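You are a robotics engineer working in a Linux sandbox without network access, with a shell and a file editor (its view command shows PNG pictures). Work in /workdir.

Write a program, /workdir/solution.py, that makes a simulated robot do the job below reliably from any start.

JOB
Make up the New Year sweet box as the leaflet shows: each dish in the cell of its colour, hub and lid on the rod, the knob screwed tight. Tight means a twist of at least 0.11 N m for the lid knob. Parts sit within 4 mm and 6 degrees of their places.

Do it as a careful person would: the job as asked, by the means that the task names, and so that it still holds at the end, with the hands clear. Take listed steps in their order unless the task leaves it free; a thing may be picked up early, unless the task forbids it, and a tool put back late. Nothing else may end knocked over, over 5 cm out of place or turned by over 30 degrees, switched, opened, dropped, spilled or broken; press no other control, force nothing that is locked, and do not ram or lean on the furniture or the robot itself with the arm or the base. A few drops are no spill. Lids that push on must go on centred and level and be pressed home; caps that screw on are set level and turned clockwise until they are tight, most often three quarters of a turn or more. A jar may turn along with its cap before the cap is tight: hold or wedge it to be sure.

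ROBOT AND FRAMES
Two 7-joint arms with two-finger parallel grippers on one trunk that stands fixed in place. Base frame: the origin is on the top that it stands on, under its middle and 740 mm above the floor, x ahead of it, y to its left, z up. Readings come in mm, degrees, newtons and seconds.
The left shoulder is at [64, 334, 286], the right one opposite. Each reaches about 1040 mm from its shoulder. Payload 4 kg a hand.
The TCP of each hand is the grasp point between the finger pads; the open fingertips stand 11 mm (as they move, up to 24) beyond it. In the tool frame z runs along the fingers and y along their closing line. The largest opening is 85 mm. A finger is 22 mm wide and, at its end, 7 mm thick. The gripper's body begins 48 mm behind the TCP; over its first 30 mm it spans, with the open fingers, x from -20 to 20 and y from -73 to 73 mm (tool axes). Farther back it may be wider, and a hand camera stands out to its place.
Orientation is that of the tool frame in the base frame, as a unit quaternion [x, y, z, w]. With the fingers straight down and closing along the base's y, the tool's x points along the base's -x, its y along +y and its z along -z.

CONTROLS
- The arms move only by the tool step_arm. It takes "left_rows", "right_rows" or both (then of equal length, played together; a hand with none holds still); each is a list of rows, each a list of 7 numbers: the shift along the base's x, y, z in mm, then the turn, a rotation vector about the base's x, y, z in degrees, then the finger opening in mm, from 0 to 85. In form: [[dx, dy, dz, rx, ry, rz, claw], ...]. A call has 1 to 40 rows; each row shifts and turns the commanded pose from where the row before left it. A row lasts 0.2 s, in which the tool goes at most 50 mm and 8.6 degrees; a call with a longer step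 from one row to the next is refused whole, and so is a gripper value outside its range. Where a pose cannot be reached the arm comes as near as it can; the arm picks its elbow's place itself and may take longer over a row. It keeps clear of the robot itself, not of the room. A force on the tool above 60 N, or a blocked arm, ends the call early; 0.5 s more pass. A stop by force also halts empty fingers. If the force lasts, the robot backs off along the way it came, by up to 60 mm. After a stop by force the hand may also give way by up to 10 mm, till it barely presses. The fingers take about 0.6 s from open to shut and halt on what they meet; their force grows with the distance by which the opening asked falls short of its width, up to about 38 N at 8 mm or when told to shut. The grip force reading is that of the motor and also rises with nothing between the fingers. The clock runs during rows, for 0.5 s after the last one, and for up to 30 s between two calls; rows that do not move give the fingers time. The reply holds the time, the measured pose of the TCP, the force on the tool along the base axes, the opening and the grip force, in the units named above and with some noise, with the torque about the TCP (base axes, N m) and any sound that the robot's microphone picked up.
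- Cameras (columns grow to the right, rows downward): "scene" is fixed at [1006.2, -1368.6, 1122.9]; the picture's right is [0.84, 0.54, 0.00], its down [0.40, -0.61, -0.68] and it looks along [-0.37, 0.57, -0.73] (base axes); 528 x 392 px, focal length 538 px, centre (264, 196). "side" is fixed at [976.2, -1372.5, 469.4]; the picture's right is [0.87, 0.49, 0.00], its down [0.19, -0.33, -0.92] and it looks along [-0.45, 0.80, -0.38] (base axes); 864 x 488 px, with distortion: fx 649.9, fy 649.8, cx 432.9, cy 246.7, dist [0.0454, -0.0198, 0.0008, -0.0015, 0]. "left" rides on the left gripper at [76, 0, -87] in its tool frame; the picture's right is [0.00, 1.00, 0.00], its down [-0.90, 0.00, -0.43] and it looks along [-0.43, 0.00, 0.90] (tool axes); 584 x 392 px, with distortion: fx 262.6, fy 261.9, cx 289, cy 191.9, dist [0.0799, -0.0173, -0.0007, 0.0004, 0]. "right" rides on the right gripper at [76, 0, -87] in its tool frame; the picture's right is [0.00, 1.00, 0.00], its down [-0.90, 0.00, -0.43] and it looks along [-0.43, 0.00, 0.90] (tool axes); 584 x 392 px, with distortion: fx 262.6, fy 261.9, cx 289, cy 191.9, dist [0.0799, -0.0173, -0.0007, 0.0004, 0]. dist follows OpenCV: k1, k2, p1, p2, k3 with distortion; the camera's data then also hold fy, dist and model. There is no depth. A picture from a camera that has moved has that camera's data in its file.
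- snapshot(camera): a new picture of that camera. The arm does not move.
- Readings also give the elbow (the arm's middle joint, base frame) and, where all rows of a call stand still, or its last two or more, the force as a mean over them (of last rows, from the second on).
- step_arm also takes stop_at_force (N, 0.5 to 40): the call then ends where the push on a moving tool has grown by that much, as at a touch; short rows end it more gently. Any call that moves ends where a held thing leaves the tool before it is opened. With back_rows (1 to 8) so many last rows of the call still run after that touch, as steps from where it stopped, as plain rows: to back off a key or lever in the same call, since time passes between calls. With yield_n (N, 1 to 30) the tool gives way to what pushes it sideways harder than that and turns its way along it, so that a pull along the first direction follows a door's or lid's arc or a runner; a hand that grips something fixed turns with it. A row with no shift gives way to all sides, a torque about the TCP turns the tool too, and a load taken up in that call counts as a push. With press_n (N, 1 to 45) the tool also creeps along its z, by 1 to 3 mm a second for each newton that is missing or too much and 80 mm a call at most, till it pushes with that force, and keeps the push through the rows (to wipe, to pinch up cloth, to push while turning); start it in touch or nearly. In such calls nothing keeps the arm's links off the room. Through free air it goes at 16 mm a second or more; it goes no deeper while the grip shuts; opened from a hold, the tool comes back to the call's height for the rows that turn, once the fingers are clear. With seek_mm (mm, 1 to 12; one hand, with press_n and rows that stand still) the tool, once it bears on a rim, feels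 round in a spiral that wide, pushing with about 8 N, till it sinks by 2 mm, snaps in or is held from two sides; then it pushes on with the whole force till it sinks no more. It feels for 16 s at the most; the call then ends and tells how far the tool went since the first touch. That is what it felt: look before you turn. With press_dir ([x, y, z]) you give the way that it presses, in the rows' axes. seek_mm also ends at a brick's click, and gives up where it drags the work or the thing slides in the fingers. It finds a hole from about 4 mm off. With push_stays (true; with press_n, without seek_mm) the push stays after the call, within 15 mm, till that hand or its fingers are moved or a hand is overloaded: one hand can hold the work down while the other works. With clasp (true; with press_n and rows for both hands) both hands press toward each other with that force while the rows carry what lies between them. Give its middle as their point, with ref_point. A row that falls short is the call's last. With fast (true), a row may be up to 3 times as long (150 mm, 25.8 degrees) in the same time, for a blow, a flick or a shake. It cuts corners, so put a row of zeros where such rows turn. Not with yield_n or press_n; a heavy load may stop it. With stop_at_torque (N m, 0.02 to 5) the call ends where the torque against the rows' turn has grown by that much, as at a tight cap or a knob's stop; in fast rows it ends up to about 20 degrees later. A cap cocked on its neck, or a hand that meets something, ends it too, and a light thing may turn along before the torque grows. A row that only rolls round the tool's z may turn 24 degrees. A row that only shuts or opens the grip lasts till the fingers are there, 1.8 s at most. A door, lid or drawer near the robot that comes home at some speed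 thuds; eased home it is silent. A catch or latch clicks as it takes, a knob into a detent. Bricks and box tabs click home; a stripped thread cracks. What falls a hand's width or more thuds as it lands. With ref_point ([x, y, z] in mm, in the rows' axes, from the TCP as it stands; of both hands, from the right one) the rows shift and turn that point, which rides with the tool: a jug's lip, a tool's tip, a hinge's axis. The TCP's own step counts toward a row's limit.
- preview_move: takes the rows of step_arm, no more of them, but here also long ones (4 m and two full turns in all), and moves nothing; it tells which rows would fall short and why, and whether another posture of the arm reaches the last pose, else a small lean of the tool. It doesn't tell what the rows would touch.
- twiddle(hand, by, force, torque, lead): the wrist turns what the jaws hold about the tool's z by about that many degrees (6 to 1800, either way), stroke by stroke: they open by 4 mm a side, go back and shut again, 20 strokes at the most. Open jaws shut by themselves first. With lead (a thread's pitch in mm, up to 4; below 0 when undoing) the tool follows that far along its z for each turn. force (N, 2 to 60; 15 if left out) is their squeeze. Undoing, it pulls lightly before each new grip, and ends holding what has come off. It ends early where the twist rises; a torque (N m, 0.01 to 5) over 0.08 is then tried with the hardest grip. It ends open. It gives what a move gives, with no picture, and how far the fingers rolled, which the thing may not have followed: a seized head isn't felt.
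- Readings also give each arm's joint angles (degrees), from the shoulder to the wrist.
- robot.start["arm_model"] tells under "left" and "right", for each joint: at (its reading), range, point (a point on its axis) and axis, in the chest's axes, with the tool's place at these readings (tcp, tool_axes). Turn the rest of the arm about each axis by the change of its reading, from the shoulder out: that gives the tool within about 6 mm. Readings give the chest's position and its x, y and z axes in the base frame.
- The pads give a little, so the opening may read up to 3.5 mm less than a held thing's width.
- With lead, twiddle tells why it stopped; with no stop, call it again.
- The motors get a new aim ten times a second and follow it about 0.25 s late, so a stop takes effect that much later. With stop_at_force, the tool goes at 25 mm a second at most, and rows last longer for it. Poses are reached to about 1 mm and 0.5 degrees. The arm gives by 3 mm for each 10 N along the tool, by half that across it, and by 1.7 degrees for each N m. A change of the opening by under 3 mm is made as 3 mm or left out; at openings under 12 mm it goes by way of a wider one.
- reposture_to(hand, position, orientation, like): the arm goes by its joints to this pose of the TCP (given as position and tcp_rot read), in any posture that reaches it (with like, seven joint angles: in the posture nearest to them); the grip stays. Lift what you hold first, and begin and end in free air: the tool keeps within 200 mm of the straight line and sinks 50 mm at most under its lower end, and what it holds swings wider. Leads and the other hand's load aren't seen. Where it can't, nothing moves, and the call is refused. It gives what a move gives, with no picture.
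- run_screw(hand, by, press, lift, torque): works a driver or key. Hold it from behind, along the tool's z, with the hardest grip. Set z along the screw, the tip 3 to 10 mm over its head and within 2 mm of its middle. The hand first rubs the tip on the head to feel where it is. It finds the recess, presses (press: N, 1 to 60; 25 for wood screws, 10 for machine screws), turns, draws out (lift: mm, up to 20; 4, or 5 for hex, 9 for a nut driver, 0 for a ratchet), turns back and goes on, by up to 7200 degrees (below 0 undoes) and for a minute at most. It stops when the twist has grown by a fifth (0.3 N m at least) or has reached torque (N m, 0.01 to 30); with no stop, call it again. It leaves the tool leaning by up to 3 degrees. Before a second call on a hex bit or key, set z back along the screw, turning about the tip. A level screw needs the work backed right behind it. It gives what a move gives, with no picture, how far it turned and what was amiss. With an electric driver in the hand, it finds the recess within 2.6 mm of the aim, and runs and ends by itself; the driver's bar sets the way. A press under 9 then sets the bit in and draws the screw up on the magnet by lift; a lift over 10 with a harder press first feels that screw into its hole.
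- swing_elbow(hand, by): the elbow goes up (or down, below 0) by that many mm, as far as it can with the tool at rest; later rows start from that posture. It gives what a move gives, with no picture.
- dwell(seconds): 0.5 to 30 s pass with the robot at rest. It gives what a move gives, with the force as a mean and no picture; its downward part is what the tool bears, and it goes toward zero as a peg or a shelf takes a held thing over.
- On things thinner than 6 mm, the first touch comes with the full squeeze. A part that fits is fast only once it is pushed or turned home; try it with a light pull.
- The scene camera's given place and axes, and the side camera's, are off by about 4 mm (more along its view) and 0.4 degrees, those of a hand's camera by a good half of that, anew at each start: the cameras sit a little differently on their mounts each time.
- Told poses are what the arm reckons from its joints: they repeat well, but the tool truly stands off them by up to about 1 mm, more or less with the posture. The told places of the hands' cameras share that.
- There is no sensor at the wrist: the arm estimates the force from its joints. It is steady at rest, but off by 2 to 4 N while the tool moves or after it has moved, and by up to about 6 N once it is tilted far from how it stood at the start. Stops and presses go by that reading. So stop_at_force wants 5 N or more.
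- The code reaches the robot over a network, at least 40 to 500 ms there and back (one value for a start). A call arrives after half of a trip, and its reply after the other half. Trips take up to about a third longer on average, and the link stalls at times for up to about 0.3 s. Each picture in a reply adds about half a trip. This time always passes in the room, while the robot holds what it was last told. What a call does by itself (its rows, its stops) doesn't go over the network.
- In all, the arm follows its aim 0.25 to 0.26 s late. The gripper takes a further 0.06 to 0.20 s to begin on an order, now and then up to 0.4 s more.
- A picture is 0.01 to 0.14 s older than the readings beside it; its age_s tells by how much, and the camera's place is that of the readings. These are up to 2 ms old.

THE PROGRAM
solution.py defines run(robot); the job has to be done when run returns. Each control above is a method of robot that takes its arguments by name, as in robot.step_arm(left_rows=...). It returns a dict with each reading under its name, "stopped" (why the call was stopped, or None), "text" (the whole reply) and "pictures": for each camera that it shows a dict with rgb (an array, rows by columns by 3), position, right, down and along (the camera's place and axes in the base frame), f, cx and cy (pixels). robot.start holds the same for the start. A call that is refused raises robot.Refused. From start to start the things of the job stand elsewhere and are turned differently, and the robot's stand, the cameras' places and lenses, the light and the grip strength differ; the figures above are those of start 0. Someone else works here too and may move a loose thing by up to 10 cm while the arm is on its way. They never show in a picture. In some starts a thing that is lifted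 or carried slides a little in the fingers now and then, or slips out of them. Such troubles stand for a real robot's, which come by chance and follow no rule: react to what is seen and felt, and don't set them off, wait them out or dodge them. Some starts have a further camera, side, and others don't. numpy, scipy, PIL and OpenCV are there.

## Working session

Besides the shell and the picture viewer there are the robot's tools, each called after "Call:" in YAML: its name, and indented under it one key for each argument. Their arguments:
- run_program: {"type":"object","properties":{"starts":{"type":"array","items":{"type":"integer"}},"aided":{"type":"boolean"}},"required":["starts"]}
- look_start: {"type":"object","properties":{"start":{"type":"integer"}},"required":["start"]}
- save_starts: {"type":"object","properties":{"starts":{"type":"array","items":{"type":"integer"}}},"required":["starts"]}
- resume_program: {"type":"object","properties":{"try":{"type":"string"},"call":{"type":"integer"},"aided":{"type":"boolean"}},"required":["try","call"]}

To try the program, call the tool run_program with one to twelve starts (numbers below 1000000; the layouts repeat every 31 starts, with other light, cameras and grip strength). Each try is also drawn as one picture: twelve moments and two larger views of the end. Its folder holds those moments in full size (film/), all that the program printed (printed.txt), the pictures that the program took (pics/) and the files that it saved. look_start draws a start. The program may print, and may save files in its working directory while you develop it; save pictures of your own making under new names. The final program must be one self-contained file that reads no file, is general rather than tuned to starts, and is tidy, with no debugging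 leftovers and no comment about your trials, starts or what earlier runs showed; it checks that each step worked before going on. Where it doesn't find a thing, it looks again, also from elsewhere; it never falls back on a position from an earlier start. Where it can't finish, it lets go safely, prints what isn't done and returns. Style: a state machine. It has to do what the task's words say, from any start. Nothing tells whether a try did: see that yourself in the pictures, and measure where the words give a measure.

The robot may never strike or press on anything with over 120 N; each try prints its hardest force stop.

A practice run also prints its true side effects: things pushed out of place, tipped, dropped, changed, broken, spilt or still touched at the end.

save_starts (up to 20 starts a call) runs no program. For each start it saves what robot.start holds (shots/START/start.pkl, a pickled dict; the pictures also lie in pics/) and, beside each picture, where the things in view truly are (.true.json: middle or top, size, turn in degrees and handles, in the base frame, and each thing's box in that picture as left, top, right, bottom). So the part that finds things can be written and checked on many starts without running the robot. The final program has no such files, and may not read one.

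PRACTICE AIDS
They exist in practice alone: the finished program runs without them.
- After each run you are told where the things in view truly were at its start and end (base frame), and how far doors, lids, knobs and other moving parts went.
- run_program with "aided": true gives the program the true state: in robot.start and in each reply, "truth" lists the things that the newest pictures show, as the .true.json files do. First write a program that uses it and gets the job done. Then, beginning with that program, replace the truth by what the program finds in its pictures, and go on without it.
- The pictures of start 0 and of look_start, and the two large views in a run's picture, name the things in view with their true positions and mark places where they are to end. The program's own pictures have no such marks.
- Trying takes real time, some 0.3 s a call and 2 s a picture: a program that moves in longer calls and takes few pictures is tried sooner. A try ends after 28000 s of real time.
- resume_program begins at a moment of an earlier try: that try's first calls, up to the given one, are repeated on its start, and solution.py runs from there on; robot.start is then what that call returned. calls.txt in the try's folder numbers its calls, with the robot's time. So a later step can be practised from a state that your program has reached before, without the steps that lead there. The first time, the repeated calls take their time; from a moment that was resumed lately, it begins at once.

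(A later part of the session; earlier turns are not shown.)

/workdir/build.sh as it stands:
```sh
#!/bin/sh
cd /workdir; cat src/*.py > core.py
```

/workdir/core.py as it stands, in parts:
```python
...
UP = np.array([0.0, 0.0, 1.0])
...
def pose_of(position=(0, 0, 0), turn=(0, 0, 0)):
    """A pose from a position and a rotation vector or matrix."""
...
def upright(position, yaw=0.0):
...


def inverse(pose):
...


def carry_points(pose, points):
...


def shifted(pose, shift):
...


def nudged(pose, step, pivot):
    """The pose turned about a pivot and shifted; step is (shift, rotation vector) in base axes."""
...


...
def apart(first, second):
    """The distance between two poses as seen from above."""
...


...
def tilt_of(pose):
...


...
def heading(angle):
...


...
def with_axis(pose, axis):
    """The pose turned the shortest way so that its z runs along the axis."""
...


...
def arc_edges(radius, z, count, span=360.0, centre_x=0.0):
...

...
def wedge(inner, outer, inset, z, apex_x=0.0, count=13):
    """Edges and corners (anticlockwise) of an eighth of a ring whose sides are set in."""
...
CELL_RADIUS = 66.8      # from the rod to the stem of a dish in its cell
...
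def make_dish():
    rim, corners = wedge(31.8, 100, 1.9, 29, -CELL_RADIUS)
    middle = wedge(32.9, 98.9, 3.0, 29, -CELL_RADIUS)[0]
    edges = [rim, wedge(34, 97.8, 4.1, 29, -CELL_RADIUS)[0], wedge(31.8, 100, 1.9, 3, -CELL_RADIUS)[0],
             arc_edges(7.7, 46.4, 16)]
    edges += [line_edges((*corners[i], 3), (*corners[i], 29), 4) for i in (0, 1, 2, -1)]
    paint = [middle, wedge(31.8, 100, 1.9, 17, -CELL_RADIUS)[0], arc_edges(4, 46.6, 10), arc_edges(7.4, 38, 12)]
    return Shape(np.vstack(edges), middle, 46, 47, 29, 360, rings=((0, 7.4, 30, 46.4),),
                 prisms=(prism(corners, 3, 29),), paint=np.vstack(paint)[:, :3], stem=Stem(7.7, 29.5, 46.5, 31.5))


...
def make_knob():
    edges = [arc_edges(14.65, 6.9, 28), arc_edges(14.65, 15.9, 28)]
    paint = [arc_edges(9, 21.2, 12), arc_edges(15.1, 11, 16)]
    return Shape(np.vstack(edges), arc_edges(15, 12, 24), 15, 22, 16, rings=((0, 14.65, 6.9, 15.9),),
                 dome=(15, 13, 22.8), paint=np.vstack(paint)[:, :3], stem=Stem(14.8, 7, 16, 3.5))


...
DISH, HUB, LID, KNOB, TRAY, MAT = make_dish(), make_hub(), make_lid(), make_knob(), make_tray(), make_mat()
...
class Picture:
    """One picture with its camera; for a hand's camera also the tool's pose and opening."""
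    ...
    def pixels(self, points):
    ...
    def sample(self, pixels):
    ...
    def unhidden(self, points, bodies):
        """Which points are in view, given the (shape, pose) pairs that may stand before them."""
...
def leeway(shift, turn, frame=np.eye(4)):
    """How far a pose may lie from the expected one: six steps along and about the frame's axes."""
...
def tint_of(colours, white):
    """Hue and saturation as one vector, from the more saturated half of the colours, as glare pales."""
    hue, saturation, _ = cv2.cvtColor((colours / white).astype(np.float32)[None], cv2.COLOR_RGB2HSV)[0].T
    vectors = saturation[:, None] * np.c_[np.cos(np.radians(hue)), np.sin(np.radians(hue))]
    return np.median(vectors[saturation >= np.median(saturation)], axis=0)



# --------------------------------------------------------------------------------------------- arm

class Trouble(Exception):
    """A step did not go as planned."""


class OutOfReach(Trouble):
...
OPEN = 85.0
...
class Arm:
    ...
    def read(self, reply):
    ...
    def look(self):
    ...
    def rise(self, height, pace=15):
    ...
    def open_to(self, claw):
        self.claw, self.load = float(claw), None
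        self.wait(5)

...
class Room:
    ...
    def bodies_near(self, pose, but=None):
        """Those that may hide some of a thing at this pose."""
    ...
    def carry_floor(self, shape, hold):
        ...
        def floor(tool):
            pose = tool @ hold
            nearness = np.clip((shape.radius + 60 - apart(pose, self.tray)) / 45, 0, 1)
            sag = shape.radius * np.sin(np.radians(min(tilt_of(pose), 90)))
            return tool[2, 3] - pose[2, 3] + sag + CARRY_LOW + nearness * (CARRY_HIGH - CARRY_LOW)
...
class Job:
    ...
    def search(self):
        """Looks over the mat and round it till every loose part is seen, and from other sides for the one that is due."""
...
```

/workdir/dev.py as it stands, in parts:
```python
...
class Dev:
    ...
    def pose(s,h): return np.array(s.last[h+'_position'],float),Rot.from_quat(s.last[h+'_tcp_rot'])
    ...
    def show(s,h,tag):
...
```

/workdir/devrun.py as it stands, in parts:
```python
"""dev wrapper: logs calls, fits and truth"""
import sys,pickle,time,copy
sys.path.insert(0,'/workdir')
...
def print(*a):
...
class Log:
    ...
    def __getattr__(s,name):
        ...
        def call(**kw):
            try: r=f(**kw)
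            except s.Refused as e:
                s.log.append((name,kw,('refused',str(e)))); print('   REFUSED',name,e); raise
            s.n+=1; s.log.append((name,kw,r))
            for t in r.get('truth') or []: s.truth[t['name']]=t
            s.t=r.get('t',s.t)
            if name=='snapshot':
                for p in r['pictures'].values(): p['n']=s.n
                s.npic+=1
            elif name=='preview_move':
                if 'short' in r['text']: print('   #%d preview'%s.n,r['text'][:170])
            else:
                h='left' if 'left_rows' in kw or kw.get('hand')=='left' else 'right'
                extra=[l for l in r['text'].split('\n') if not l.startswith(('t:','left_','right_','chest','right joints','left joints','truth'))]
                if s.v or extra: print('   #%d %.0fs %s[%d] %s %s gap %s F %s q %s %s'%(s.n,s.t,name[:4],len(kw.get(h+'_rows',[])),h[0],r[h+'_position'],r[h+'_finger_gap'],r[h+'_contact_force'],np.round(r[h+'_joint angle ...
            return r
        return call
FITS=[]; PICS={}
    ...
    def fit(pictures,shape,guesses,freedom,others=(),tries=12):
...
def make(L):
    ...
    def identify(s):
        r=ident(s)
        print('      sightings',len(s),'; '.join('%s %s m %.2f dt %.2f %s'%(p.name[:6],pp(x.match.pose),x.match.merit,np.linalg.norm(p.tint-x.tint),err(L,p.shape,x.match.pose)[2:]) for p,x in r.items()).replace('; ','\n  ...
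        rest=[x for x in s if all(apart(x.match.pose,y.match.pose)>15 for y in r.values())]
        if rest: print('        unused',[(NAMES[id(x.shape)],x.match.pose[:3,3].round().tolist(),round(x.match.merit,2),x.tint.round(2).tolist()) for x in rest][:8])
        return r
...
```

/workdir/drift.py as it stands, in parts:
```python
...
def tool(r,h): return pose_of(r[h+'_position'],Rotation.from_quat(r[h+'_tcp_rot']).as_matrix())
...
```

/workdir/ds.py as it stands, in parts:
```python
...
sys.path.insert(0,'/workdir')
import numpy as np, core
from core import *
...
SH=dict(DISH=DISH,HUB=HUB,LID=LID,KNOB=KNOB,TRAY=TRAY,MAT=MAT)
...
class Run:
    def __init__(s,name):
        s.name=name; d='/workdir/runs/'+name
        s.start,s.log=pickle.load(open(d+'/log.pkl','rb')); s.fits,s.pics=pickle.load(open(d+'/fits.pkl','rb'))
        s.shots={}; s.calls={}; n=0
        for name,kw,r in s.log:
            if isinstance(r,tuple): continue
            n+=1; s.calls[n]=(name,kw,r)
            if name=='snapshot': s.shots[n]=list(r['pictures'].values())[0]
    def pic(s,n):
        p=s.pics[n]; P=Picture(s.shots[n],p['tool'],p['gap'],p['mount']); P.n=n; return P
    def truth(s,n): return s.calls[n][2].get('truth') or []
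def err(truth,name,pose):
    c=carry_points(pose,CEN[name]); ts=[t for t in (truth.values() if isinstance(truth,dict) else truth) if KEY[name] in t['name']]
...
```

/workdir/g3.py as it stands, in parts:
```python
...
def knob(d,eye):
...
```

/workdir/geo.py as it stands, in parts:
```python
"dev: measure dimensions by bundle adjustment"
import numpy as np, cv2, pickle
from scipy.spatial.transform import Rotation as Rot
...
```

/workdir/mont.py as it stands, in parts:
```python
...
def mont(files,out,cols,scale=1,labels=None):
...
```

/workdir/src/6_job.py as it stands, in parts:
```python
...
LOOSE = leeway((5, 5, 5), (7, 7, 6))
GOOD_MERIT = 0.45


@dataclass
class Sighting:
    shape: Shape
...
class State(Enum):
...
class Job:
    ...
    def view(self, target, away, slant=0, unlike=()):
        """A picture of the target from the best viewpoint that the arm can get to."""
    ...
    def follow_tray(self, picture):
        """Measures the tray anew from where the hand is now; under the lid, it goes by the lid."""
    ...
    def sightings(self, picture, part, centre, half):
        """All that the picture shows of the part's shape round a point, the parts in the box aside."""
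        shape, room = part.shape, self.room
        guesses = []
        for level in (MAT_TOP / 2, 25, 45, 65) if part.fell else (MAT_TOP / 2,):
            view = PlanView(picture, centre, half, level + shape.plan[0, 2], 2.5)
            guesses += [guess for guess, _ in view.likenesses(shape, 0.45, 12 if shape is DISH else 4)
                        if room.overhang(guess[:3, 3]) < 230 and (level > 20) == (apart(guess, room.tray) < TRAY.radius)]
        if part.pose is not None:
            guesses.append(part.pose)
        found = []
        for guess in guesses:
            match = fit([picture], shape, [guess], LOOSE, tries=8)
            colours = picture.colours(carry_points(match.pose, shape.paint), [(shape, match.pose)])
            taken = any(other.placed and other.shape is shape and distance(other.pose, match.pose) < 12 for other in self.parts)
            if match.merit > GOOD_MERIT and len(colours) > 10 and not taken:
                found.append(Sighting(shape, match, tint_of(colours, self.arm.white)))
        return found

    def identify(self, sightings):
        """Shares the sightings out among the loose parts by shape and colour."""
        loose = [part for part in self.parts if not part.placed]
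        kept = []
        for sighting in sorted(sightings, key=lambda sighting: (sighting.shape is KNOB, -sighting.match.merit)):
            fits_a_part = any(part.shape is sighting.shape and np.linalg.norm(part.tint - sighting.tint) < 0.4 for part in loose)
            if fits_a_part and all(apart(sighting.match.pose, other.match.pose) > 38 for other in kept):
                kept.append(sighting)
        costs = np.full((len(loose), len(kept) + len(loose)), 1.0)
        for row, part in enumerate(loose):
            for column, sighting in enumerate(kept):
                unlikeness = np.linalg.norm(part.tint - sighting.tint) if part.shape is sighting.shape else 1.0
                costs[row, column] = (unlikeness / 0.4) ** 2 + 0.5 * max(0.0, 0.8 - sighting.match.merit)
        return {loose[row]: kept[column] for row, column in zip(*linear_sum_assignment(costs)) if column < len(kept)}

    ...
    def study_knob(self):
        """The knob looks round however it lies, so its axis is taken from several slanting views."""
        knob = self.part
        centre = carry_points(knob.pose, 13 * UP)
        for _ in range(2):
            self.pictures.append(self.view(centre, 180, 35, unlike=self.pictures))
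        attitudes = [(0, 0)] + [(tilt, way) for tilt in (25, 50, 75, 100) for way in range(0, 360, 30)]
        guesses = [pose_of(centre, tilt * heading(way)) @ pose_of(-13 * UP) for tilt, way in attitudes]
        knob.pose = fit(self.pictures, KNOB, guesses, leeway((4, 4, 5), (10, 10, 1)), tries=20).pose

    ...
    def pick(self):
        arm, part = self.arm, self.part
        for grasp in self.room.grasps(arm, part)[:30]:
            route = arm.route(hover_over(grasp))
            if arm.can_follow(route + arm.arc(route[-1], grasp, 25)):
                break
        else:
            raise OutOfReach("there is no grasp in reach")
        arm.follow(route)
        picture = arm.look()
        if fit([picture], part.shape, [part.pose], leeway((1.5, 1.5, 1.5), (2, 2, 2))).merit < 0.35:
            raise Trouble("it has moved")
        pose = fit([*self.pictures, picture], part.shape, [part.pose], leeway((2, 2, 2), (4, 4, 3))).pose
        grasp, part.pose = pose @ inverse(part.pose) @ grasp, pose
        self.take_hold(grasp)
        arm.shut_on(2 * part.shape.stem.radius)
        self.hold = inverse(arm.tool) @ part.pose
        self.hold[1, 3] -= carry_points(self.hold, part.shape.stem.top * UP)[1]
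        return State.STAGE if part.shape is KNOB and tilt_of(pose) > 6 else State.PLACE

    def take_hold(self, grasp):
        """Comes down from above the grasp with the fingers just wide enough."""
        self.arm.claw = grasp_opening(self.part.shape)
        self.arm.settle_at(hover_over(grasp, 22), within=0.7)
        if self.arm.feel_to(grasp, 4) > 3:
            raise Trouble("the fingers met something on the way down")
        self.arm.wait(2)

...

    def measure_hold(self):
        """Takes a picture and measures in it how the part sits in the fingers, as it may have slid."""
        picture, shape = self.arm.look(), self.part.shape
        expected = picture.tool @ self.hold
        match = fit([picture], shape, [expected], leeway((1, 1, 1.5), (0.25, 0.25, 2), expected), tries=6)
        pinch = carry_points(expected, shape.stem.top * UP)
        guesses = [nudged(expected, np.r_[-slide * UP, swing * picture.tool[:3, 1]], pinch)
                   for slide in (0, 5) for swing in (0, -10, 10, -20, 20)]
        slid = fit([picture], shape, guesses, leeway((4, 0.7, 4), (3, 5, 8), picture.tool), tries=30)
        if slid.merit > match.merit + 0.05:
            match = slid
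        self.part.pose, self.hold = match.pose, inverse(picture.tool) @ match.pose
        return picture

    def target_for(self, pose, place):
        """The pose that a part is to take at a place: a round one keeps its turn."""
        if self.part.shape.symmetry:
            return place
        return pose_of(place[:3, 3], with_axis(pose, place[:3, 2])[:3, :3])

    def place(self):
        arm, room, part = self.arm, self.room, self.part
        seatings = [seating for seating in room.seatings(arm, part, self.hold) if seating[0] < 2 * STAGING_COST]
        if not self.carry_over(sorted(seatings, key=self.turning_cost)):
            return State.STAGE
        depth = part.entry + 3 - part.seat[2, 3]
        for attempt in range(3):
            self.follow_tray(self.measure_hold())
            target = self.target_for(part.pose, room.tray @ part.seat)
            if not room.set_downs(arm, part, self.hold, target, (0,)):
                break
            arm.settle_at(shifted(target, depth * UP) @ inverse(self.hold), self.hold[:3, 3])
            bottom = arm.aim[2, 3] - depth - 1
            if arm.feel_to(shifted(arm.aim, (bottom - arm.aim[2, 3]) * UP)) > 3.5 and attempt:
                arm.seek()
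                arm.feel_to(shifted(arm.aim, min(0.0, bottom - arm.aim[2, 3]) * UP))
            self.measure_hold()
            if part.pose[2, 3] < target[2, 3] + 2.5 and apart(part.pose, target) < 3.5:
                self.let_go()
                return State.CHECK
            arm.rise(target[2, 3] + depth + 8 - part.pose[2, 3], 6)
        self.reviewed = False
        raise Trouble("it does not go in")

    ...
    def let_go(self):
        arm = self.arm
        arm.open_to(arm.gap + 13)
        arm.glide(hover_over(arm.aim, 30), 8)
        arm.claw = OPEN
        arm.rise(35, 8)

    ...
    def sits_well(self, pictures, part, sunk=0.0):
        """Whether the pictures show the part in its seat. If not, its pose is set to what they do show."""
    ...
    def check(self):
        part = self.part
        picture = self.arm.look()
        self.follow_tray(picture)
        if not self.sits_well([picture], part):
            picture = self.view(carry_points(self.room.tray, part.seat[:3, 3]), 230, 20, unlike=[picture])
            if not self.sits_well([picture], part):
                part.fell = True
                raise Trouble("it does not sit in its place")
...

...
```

```bash
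cd /workdir; cat > tints.py <<'E'
from ds import *
import re,sys
out=[]
for name in sys.argv[2:]:
    R=Run(name); txt=open('runs/%s/verbose.txt'%name).read()
    white=np.array(re.search(r'white \[(.*?)\]',txt).group(1).split(),float)
    cells={c[0]:(c[2],c[3]) for c in eval(re.search(r'cells (\[.*\])',txt).group(1))}
    for f in R.fits:
        if f['shape']=='DISH' and f['who'] in('sightings','pick','sits_well') and len(f['pics'])==1 and f['merit']>.45:
            d,t=err(f['truth'],'DISH',f['pose'])
            if d is None or np.linalg.norm(d)>7: continue
            P=R.pic(f['pics'][0]); pts=carry_points(f['pose'],DISH.paint); seen=P.unhidden(pts,[(DISH,f['pose'])]+[(SH[a],b) for a,b in f['others']])
            col=P.sample(P.pixels(pts)[None])[0]
            out.append(dict(run=name,n=f['pics'][0],who=f['who'],name=t['name'],col=col,seen=seen,white=white,cells=cells,dist=np.linalg.norm(P.eye-f['pose'][:3,3])))
pickle.dump(out,open(sys.argv[1],'wb')); print(len(out))
E
python tints.py /tmp/t1.pkl 013_start2 013_start4 013_start5 013_start8
cat > tplot.py <<'E'
from ds import *
D=sum((pickle.load(open(f,'rb')) for f in sys.argv[1:]),[])
COL={'kumq':(0,140,255),'gree':(0,180,0),'melo':(200,200,200),'red ':(0,0,255),'haw ':(200,150,255),'drie':(200,0,150),'lotu':(0,255,255),'pean':(255,100,0)}
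n1=56; n2=len(DISH.paint)-22; 
def vec(c,w):
    h,s,v=cv2.cvtColor((c/w).astype(np.float32)[None],cv2.COLOR_RGB2HSV)[0].T
    return s[:,None]*np.c_[np.cos(np.radians(h)),np.sin(np.radians(h))],s,v
def top(q):
    def f(c,w):
        v,s,_=vec(c,w); return np.median(v[s>=np.quantile(s,q)],0)
    return f
N=len(DISH.paint); idx=np.arange(N); half=(N-22)//2
sets={'all .5':(idx>=0,top(.5)),'all .75':(idx>=0,top(.75)),'rim .5':(idx<half,top(.5)),'wall .3':((idx>=half)&(idx<2*half),top(.3)),'stemtop':((idx>=N-22)&(idx<N-12),top(0)),'stem+wall .5':(idx>=half,top(.5))}
ims=[]
for k,(m,f) in sets.items():
    im=np.zeros((440,440,3),np.uint8)
    for d in D:
        s=d['seen']&m
        if s.sum()<3 : continue
        v=f(d['col'][s],d['white']); cv2.circle(im,(int(200+v[0]*230),int(220-v[1]*230)),2 if d['dist']<280 else 1,COL[d['name'][:4]],-1)
        for c,(h,sa) in d['cells'].items():
            v=sa*heading(h); cv2.drawMarker(im,(int(200+v[0]*230),int(220-v[1]*230)),(255,255,255),cv2.MARKER_CROSS,7)
    ims.append(im)
mont(ims,'v/k1.png',3,labels=list(sets))
E
python tplot.py /tmp/t1.pkl
```

```text
254
```

View /workdir/v/k1.png

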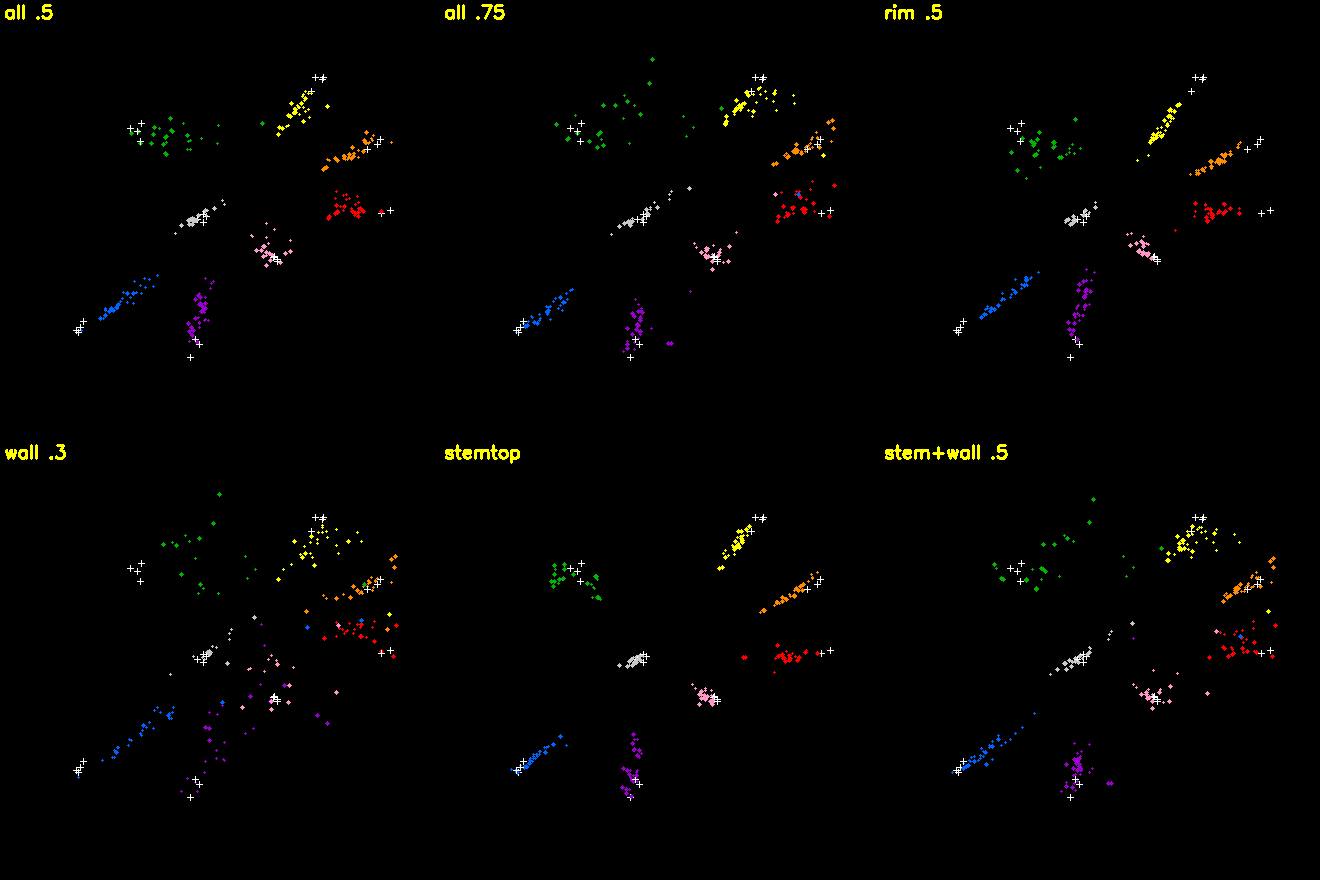

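```bash
cd /workdir; cat > ed.py <<'E'
def rep(f,a,b,n=1):
    p='/workdir/src/'+[x for x in __import__('os').listdir('/workdir/src') if x.startswith(str(f))][0]
    s=open(p).read(); assert s.count(a)>=1,('missing',a[:60]); assert n==0 or s.count(a)==n,('count',s.count(a),a[:60]); open(p,'w').write(s.replace(a,b))
E
python - <<'E'
from ed import rep
rep(2,"    paint = [middle, wedge(31.8, 100, 1.9, 17, -CELL_RADIUS)[0], arc_edges(4, 46.6, 10), arc_edges(7.4, 38, 12)]\n",
      "    paint = [middle, arc_edges(2, 46.6, 12), arc_edges(4.5, 46.6, 24)]\n")
rep(2,"""    edges = [arc_edges(14.65, 6.9, 28), arc_edges(14.65, 15.9, 28)]
""","""    edges = [arc_edges(8.5, 0.3, 18), arc_edges(8.5, 6.8, 10), arc_edges(14.6, 6.8, 28), arc_edges(14.6, 16, 18)]
""")
rep(2,"rings=((0, 14.65, 6.9, 15.9),),","rings=((0, 8.5, 0.3, 6.8), (0, 14.6, 6.8, 16)),")
rep(3,"""    return np.median(vectors[saturation >= np.median(saturation)], axis=0)
""","""    return np.median(vectors[saturation >= np.median(saturation)], axis=0)


def unlikeness(tint, seen):
    \"\"\"How far a seen tint lies from a thing's own. Being paler counts for less, as glare does that.\"\"\"
    saturation = np.linalg.norm(tint)
    way = tint / max(saturation, 1e-9)
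    paling = np.clip(saturation - seen @ way, 0, saturation)
    return float(np.linalg.norm(seen + 0.6 * paling * way - tint))
""")
rep(4,"self.claw, self.load = float(claw), None","self.claw, self.load = min(float(claw), OPEN), None")
rep(6,"np.linalg.norm(part.tint - sighting.tint) < 0.4 for part in loose)","unlikeness(part.tint, sighting.tint) < TINT_LIMIT for part in loose)")
rep(6,"""                unlikeness = np.linalg.norm(part.tint - sighting.tint) if part.shape is sighting.shape else 1.0
                costs[row, column] = (unlikeness / 0.4) ** 2 + 0.5 * max(0.0, 0.8 - sighting.match.merit)
""","""                miss = unlikeness(part.tint, sighting.tint) if part.shape is sighting.shape else 1.0
                costs[row, column] = 0.8 * (miss / TINT_LIMIT) ** 2 + 0.5 * max(0.0, 0.8 - sighting.match.merit)
""")
rep(6,"GOOD_MERIT = 0.45\n","GOOD_MERIT = 0.45\nTINT_LIMIT = 0.3\n")
rep(6,"""            match = fit([picture], shape, [guess], LOOSE, tries=8)
""","""            match = fit([picture], shape, [guess, *tipped_knobs(guess, (50,))] if shape is KNOB else [guess], LOOSE, tries=8)
""")
rep(6,"""        attitudes = [(0, 0)] + [(tilt, way) for tilt in (25, 50, 75, 100) for way in range(0, 360, 30)]
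        guesses = [pose_of(centre, tilt * heading(way)) @ pose_of(-13 * UP) for tilt, way in attitudes]
""","""        guesses = [knob.pose, upright(centre - 13 * UP), *tipped_knobs(knob.pose, (25, 50, 75, 100))]
""")
rep(6,"""@dataclass
class Sighting:""","""def tipped_knobs(pose, tilts):
    \"\"\"Poses of the knob round the same middle, tipped to all sides by each of the tilts.\"\"\"
    middle = carry_points(pose, 13 * UP)
    return [pose_of(middle, tilt * heading(way)) @ pose_of(-13 * UP) for tilt in tilts for way in range(0, 360, 30)]


@dataclass
class Sighting:""")
rep(6,"""        pose = fit([*self.pictures, picture], part.shape, [part.pose], leeway((2, 2, 2), (4, 4, 3))).pose
        grasp, part.pose = pose @ inverse(part.pose) @ grasp, pose
""","""        pose = self.resting_pose([*self.pictures, picture])
        grasp, part.pose = pose @ inverse(part.pose) @ grasp, pose
""")
rep(6,"""    def take_hold(self, grasp):""","""    def resting_pose(self, pictures):
        \"\"\"The pose of the part that is due; it is taken to stand level unless the pictures clearly show otherwise.\"\"\"
        part = self.part
        others = self.room.bodies_near(part.pose, but=part)
        free = fit(pictures, part.shape, [part.pose], leeway((2, 2, 2), (4, 4, 3)), others)
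        middle = part.shape.deck * UP
        righted = with_axis(free.pose, UP)
        righted = shifted(righted, carry_points(free.pose, middle) - carry_points(righted, middle))
        level = fit(pictures, part.shape, [righted], leeway((2, 2, 2), (0.1, 0.1, 3)), others)
        return level.pose if tilt_of(free.pose) < 7 and level.merit > free.merit - 0.05 else free.pose

    def take_hold(self, grasp):""")
a=open('/workdir/src/6_job.py').read()
old=a[a.index("    def measure_hold(self):"):a.index("    def target_for(")]
rep(6,old,'''    def held_pose(self, picture):
        """Where a picture shows the held part, which may have slid in the fingers. The knob's tilt does not show."""
        shape, expected = self.part.shape, picture.tool @ self.hold
        others = self.room.bodies_near(expected, but=self.part)
        if shape is KNOB:
            steady, loose, swings = leeway((1, 1, 1.5), (0.1,) * 3), leeway((4, 0.7, 4), (0.1,) * 3, picture.tool), (0,)
        else:
            steady = leeway((1, 1, 1.5), (0.8, 0.8, 2), expected)
            loose, swings = leeway((4, 0.7, 4), (3, 5, 8), picture.tool), (0, -10, 10, -20, 20)
        match = fit([picture], shape, [expected], steady, others)
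        pinch = carry_points(expected, shape.stem.top * UP)
        guesses = [nudged(expected, np.r_[-slide * UP, swing * picture.tool[:3, 1]], pinch)
                   for slide in (0, 3, 6) for swing in swings]
        slid = fit([picture], shape, guesses, loose, others, tries=60)
        return slid.pose if slid.merit > match.merit + 0.1 else match.pose

    def measure_hold(self):
        """Takes a picture in free air and measures in it how the part sits in the fingers."""
        picture = self.arm.look()
        self.part.pose = self.held_pose(picture)
        self.hold = inverse(picture.tool) @ self.part.pose
        return picture

''')
rep(6,"""            self.measure_hold()
            if part.pose[2, 3] < target[2, 3] + 2.5 and apart(part.pose, target) < 3.5:
                self.let_go()
                return State.CHECK
            arm.rise(target[2, 3] + depth + 8 - part.pose[2, 3], 6)
""","""            pose = self.held_pose(arm.look())
            if pose[2, 3] < target[2, 3] + 3 and apart(pose, target) < 4:
                self.let_go()
                return State.CHECK
            arm.rise(target[2, 3] + depth + 12 - pose[2, 3], 6)
""")
rep(6,"""        arm.open_to(arm.gap + 13)
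""","""        if arm.claw < arm.gap - 3 or arm.load:
            arm.open_to(arm.gap + 13)
""")
rep(6,"""        self.follow_tray(picture)
        if not self.sits_well([picture], part):
            picture = self.view(carry_points(self.room.tray, part.seat[:3, 3]), 230, 20, unlike=[picture])
""","""        if part.shape is not LID:
            self.follow_tray(picture)
        if not self.sits_well([picture], part):
            picture = self.view(carry_points(self.room.tray, part.seat[:3, 3]), 230, 20, unlike=[picture])
""")
rep(5,"nearness = np.clip((shape.radius + 60 - apart(pose, self.tray)) / 45, 0, 1)","nearness = np.clip((shape.radius + 150 - apart(pose, self.tray)) / 45, 0, 1)")
E
sed -i "s/np.linalg.norm(p.tint-x.tint)/unlikeness(p.tint,x.tint)/; s/x.tint.round(2).tolist()/[round(float(v),2) for v in x.tint]/" devrun.py
./build.sh; python -c "import devrun"; sed -i "s/^n1=56.*//; s/^sets=.*/sets={'all .5':(idx>=0,top(.5)),'all .3':(idx>=0,top(.3)),'all .7':(idx>=0,top(.7))}/" tplot.py; python tints.py /tmp/t1.pkl 013_start2 013_start4 013_start5 013_start8; python - <<'E'
from ds import *
D=pickle.load(open('/tmp/t1.pkl','rb'))
rows=[]
for d in D:
    t=tint_of(d['col'][d['seen']],d['white']); u={c:unlikeness(sa*heading(h)[:2],t) for c,(h,sa) in d['cells'].items()}
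    own=u.pop(d['name'][:4]); o=min(u,key=u.get); rows.append((round(u[o]-own,2),round(own,2),d['name'][:6],o,round(d['dist'])))
print(sorted(rows)[:10]); print(sorted(rows,key=lambda r:-r[1])[:5])
E
```

```text
254Traceback (most recent call last):
  File "<stdin>", line 5, in <module>
  File "/workdir/core.py", line 513, in tint_of
    hue, saturation, _ = cv2.cvtColor((colours / white).astype(np.float32)[None], cv2.COLOR_RGB2HSV)[0].T
                         ~~~~~~~~~~~~^^^^^^^^^^^^^^^^^^^^^^^^^^^^^^^^^^^^^^^^^^^^^^^^^^^^^^^^^^^^^^^
cv2.error: OpenCV(4.12.0) /io/opencv/modules/imgproc/src/color.cpp:199: error: (-215:Assertion failed) !_src.empty() in function 'cvtColor'
```

```bash
cd /workdir; cat > teval.py <<'E'
from ds import *
D=sum((pickle.load(open(f,'rb')) for f in sys.argv[1:]),[])
rows=[]
for d in D:
    if d['seen'].sum()<=10: continue
    t=tint_of(d['col'][d['seen']],d['white']); u={c:unlikeness(sa*heading(h)[:2],t) for c,(h,sa) in d['cells'].items()}
    own=u.pop(d['name'][:4]); o=min(u,key=u.get); rows.append((round(u[o]-own,2),round(own,2),d['name'][:6],o,round(d['dist']),int(d['seen'].sum()),d['run'],d['n']))
print(len(rows)); print(*sorted(rows)[:8],sep='\n'); print(*sorted(rows,key=lambda r:-r[1])[:5],sep='\n')
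E
python teval.py /tmp/t1.pkl; free -m
```

```text
252
(0.09, 0.05, 'melon ', 'haw ', 290, 79, '013_start5', 290)
(0.09, 0.06, 'melon ', 'haw ', 233, 79, '013_start8', 124)
(0.11, 0.03, 'melon ', 'haw ', 490, 79, '013_start5', 26)
(0.11, 0.1, 'melon ', 'gree', 209, 79, '013_start4', 120)
(0.11, 0.11, 'red da', 'kumq', 265, 79, '013_start2', 128)
(0.11, 0.12, 'red da', 'kumq', 264, 79, '013_start2', 128)
(0.12, 0.03, 'melon ', 'haw ', 290, 72, '013_start8', 237)
(0.12, 0.06, 'melon ', 'gree', 226, 79, '013_start5', 121)
(0.4, 0.13, 'green ', 'melo', 220, 79, '013_start4', 97)
(0.11, 0.12, 'red da', 'kumq', 264, 79, '013_start2', 128)
(0.36, 0.12, 'green ', 'melo', 208, 79, '013_start5', 98)
(0.17, 0.11, 'red da', 'haw ', 318, 71, '013_start2', 62)
(0.11, 0.11, 'red da', 'kumq', 265, 79, '013_start2', 128)
               total        used        free      shared  buff/cache   available
Mem:            3984         378        3310          13         516        3606
Swap:              0           0           0
```

```bash
cd /workdir; python - <<'E'
from ds import *
R=Run('013_start8')
print([ (n,np.abs(cv2.imread('runs/013_start8/pics/%03d_right.png'%n)[...,::-1].astype(int)-R.shots[n]['rgb']).max()) for n in list(R.shots)[::12]]); print(sorted(os.listdir('runs/013_start8/pics'))[-3:], list(R.shots)[-1])
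print([ (k,list(r.get('pictures') or [])) for k,kw,r in R.log[:8]])
s=open('devrun.py').read()
s=s.replace("            s.n+=1; s.log.append((name,kw,r))\n","""            s.n+=1
            if name=='snapshot' and not getattr(s.r,'fake',False):
                os.makedirs('img',exist_ok=True); (cam,p),=r['pictures'].items(); cv2.imwrite('img/%03d.png'%s.n,np.ascontiguousarray(p['rgb'][...,::-1]))
                s.log.append((name,kw,dict(r,pictures={cam:dict({k:v for k,v in p.items() if k!='rgb'},n=s.n)})))
            else: s.log.append((name,kw,r))
""").replace("import sys,pickle","import os,sys,pickle")
open('devrun.py','w').write(s)
s=open('ds.py').read()
s=s.replace("        p=s.pics[n]; P=Picture(s.shots[n],","        p=s.pics[n]; shot=s.shots[n]\n        if 'rgb' not in shot: shot=dict(shot,rgb=cv2.imread('/workdir/runs/%s/img/%03d.png'%(s.name,n))[...,::-1])\n        P=Picture(shot,")
open('ds.py','w').write(s)
s=open('replay.py').read()
s=s.replace("            return r\n","            if name=='snapshot':\n                (cam,p),=r['pictures'].items()\n                if 'rgb' not in p: r=dict(r,pictures={cam:dict(p,rgb=cv2.imread('img/%03d.png'%p['n'])[...,::-1])})\n            return r\n").replace("import numpy as np","import numpy as np, cv2")
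open('replay.py','w').write(s)
E
```

```text
[ WARN:0@0.250] global loadsave.cpp:275 findDecoder imread_('runs/013_start8/pics/005_right.png'): can't open/read file: check file path/integrity
Traceback (most recent call last):
  File "<stdin>", line 3, in <module>
TypeError: 'NoneType' object is not subscriptable
```

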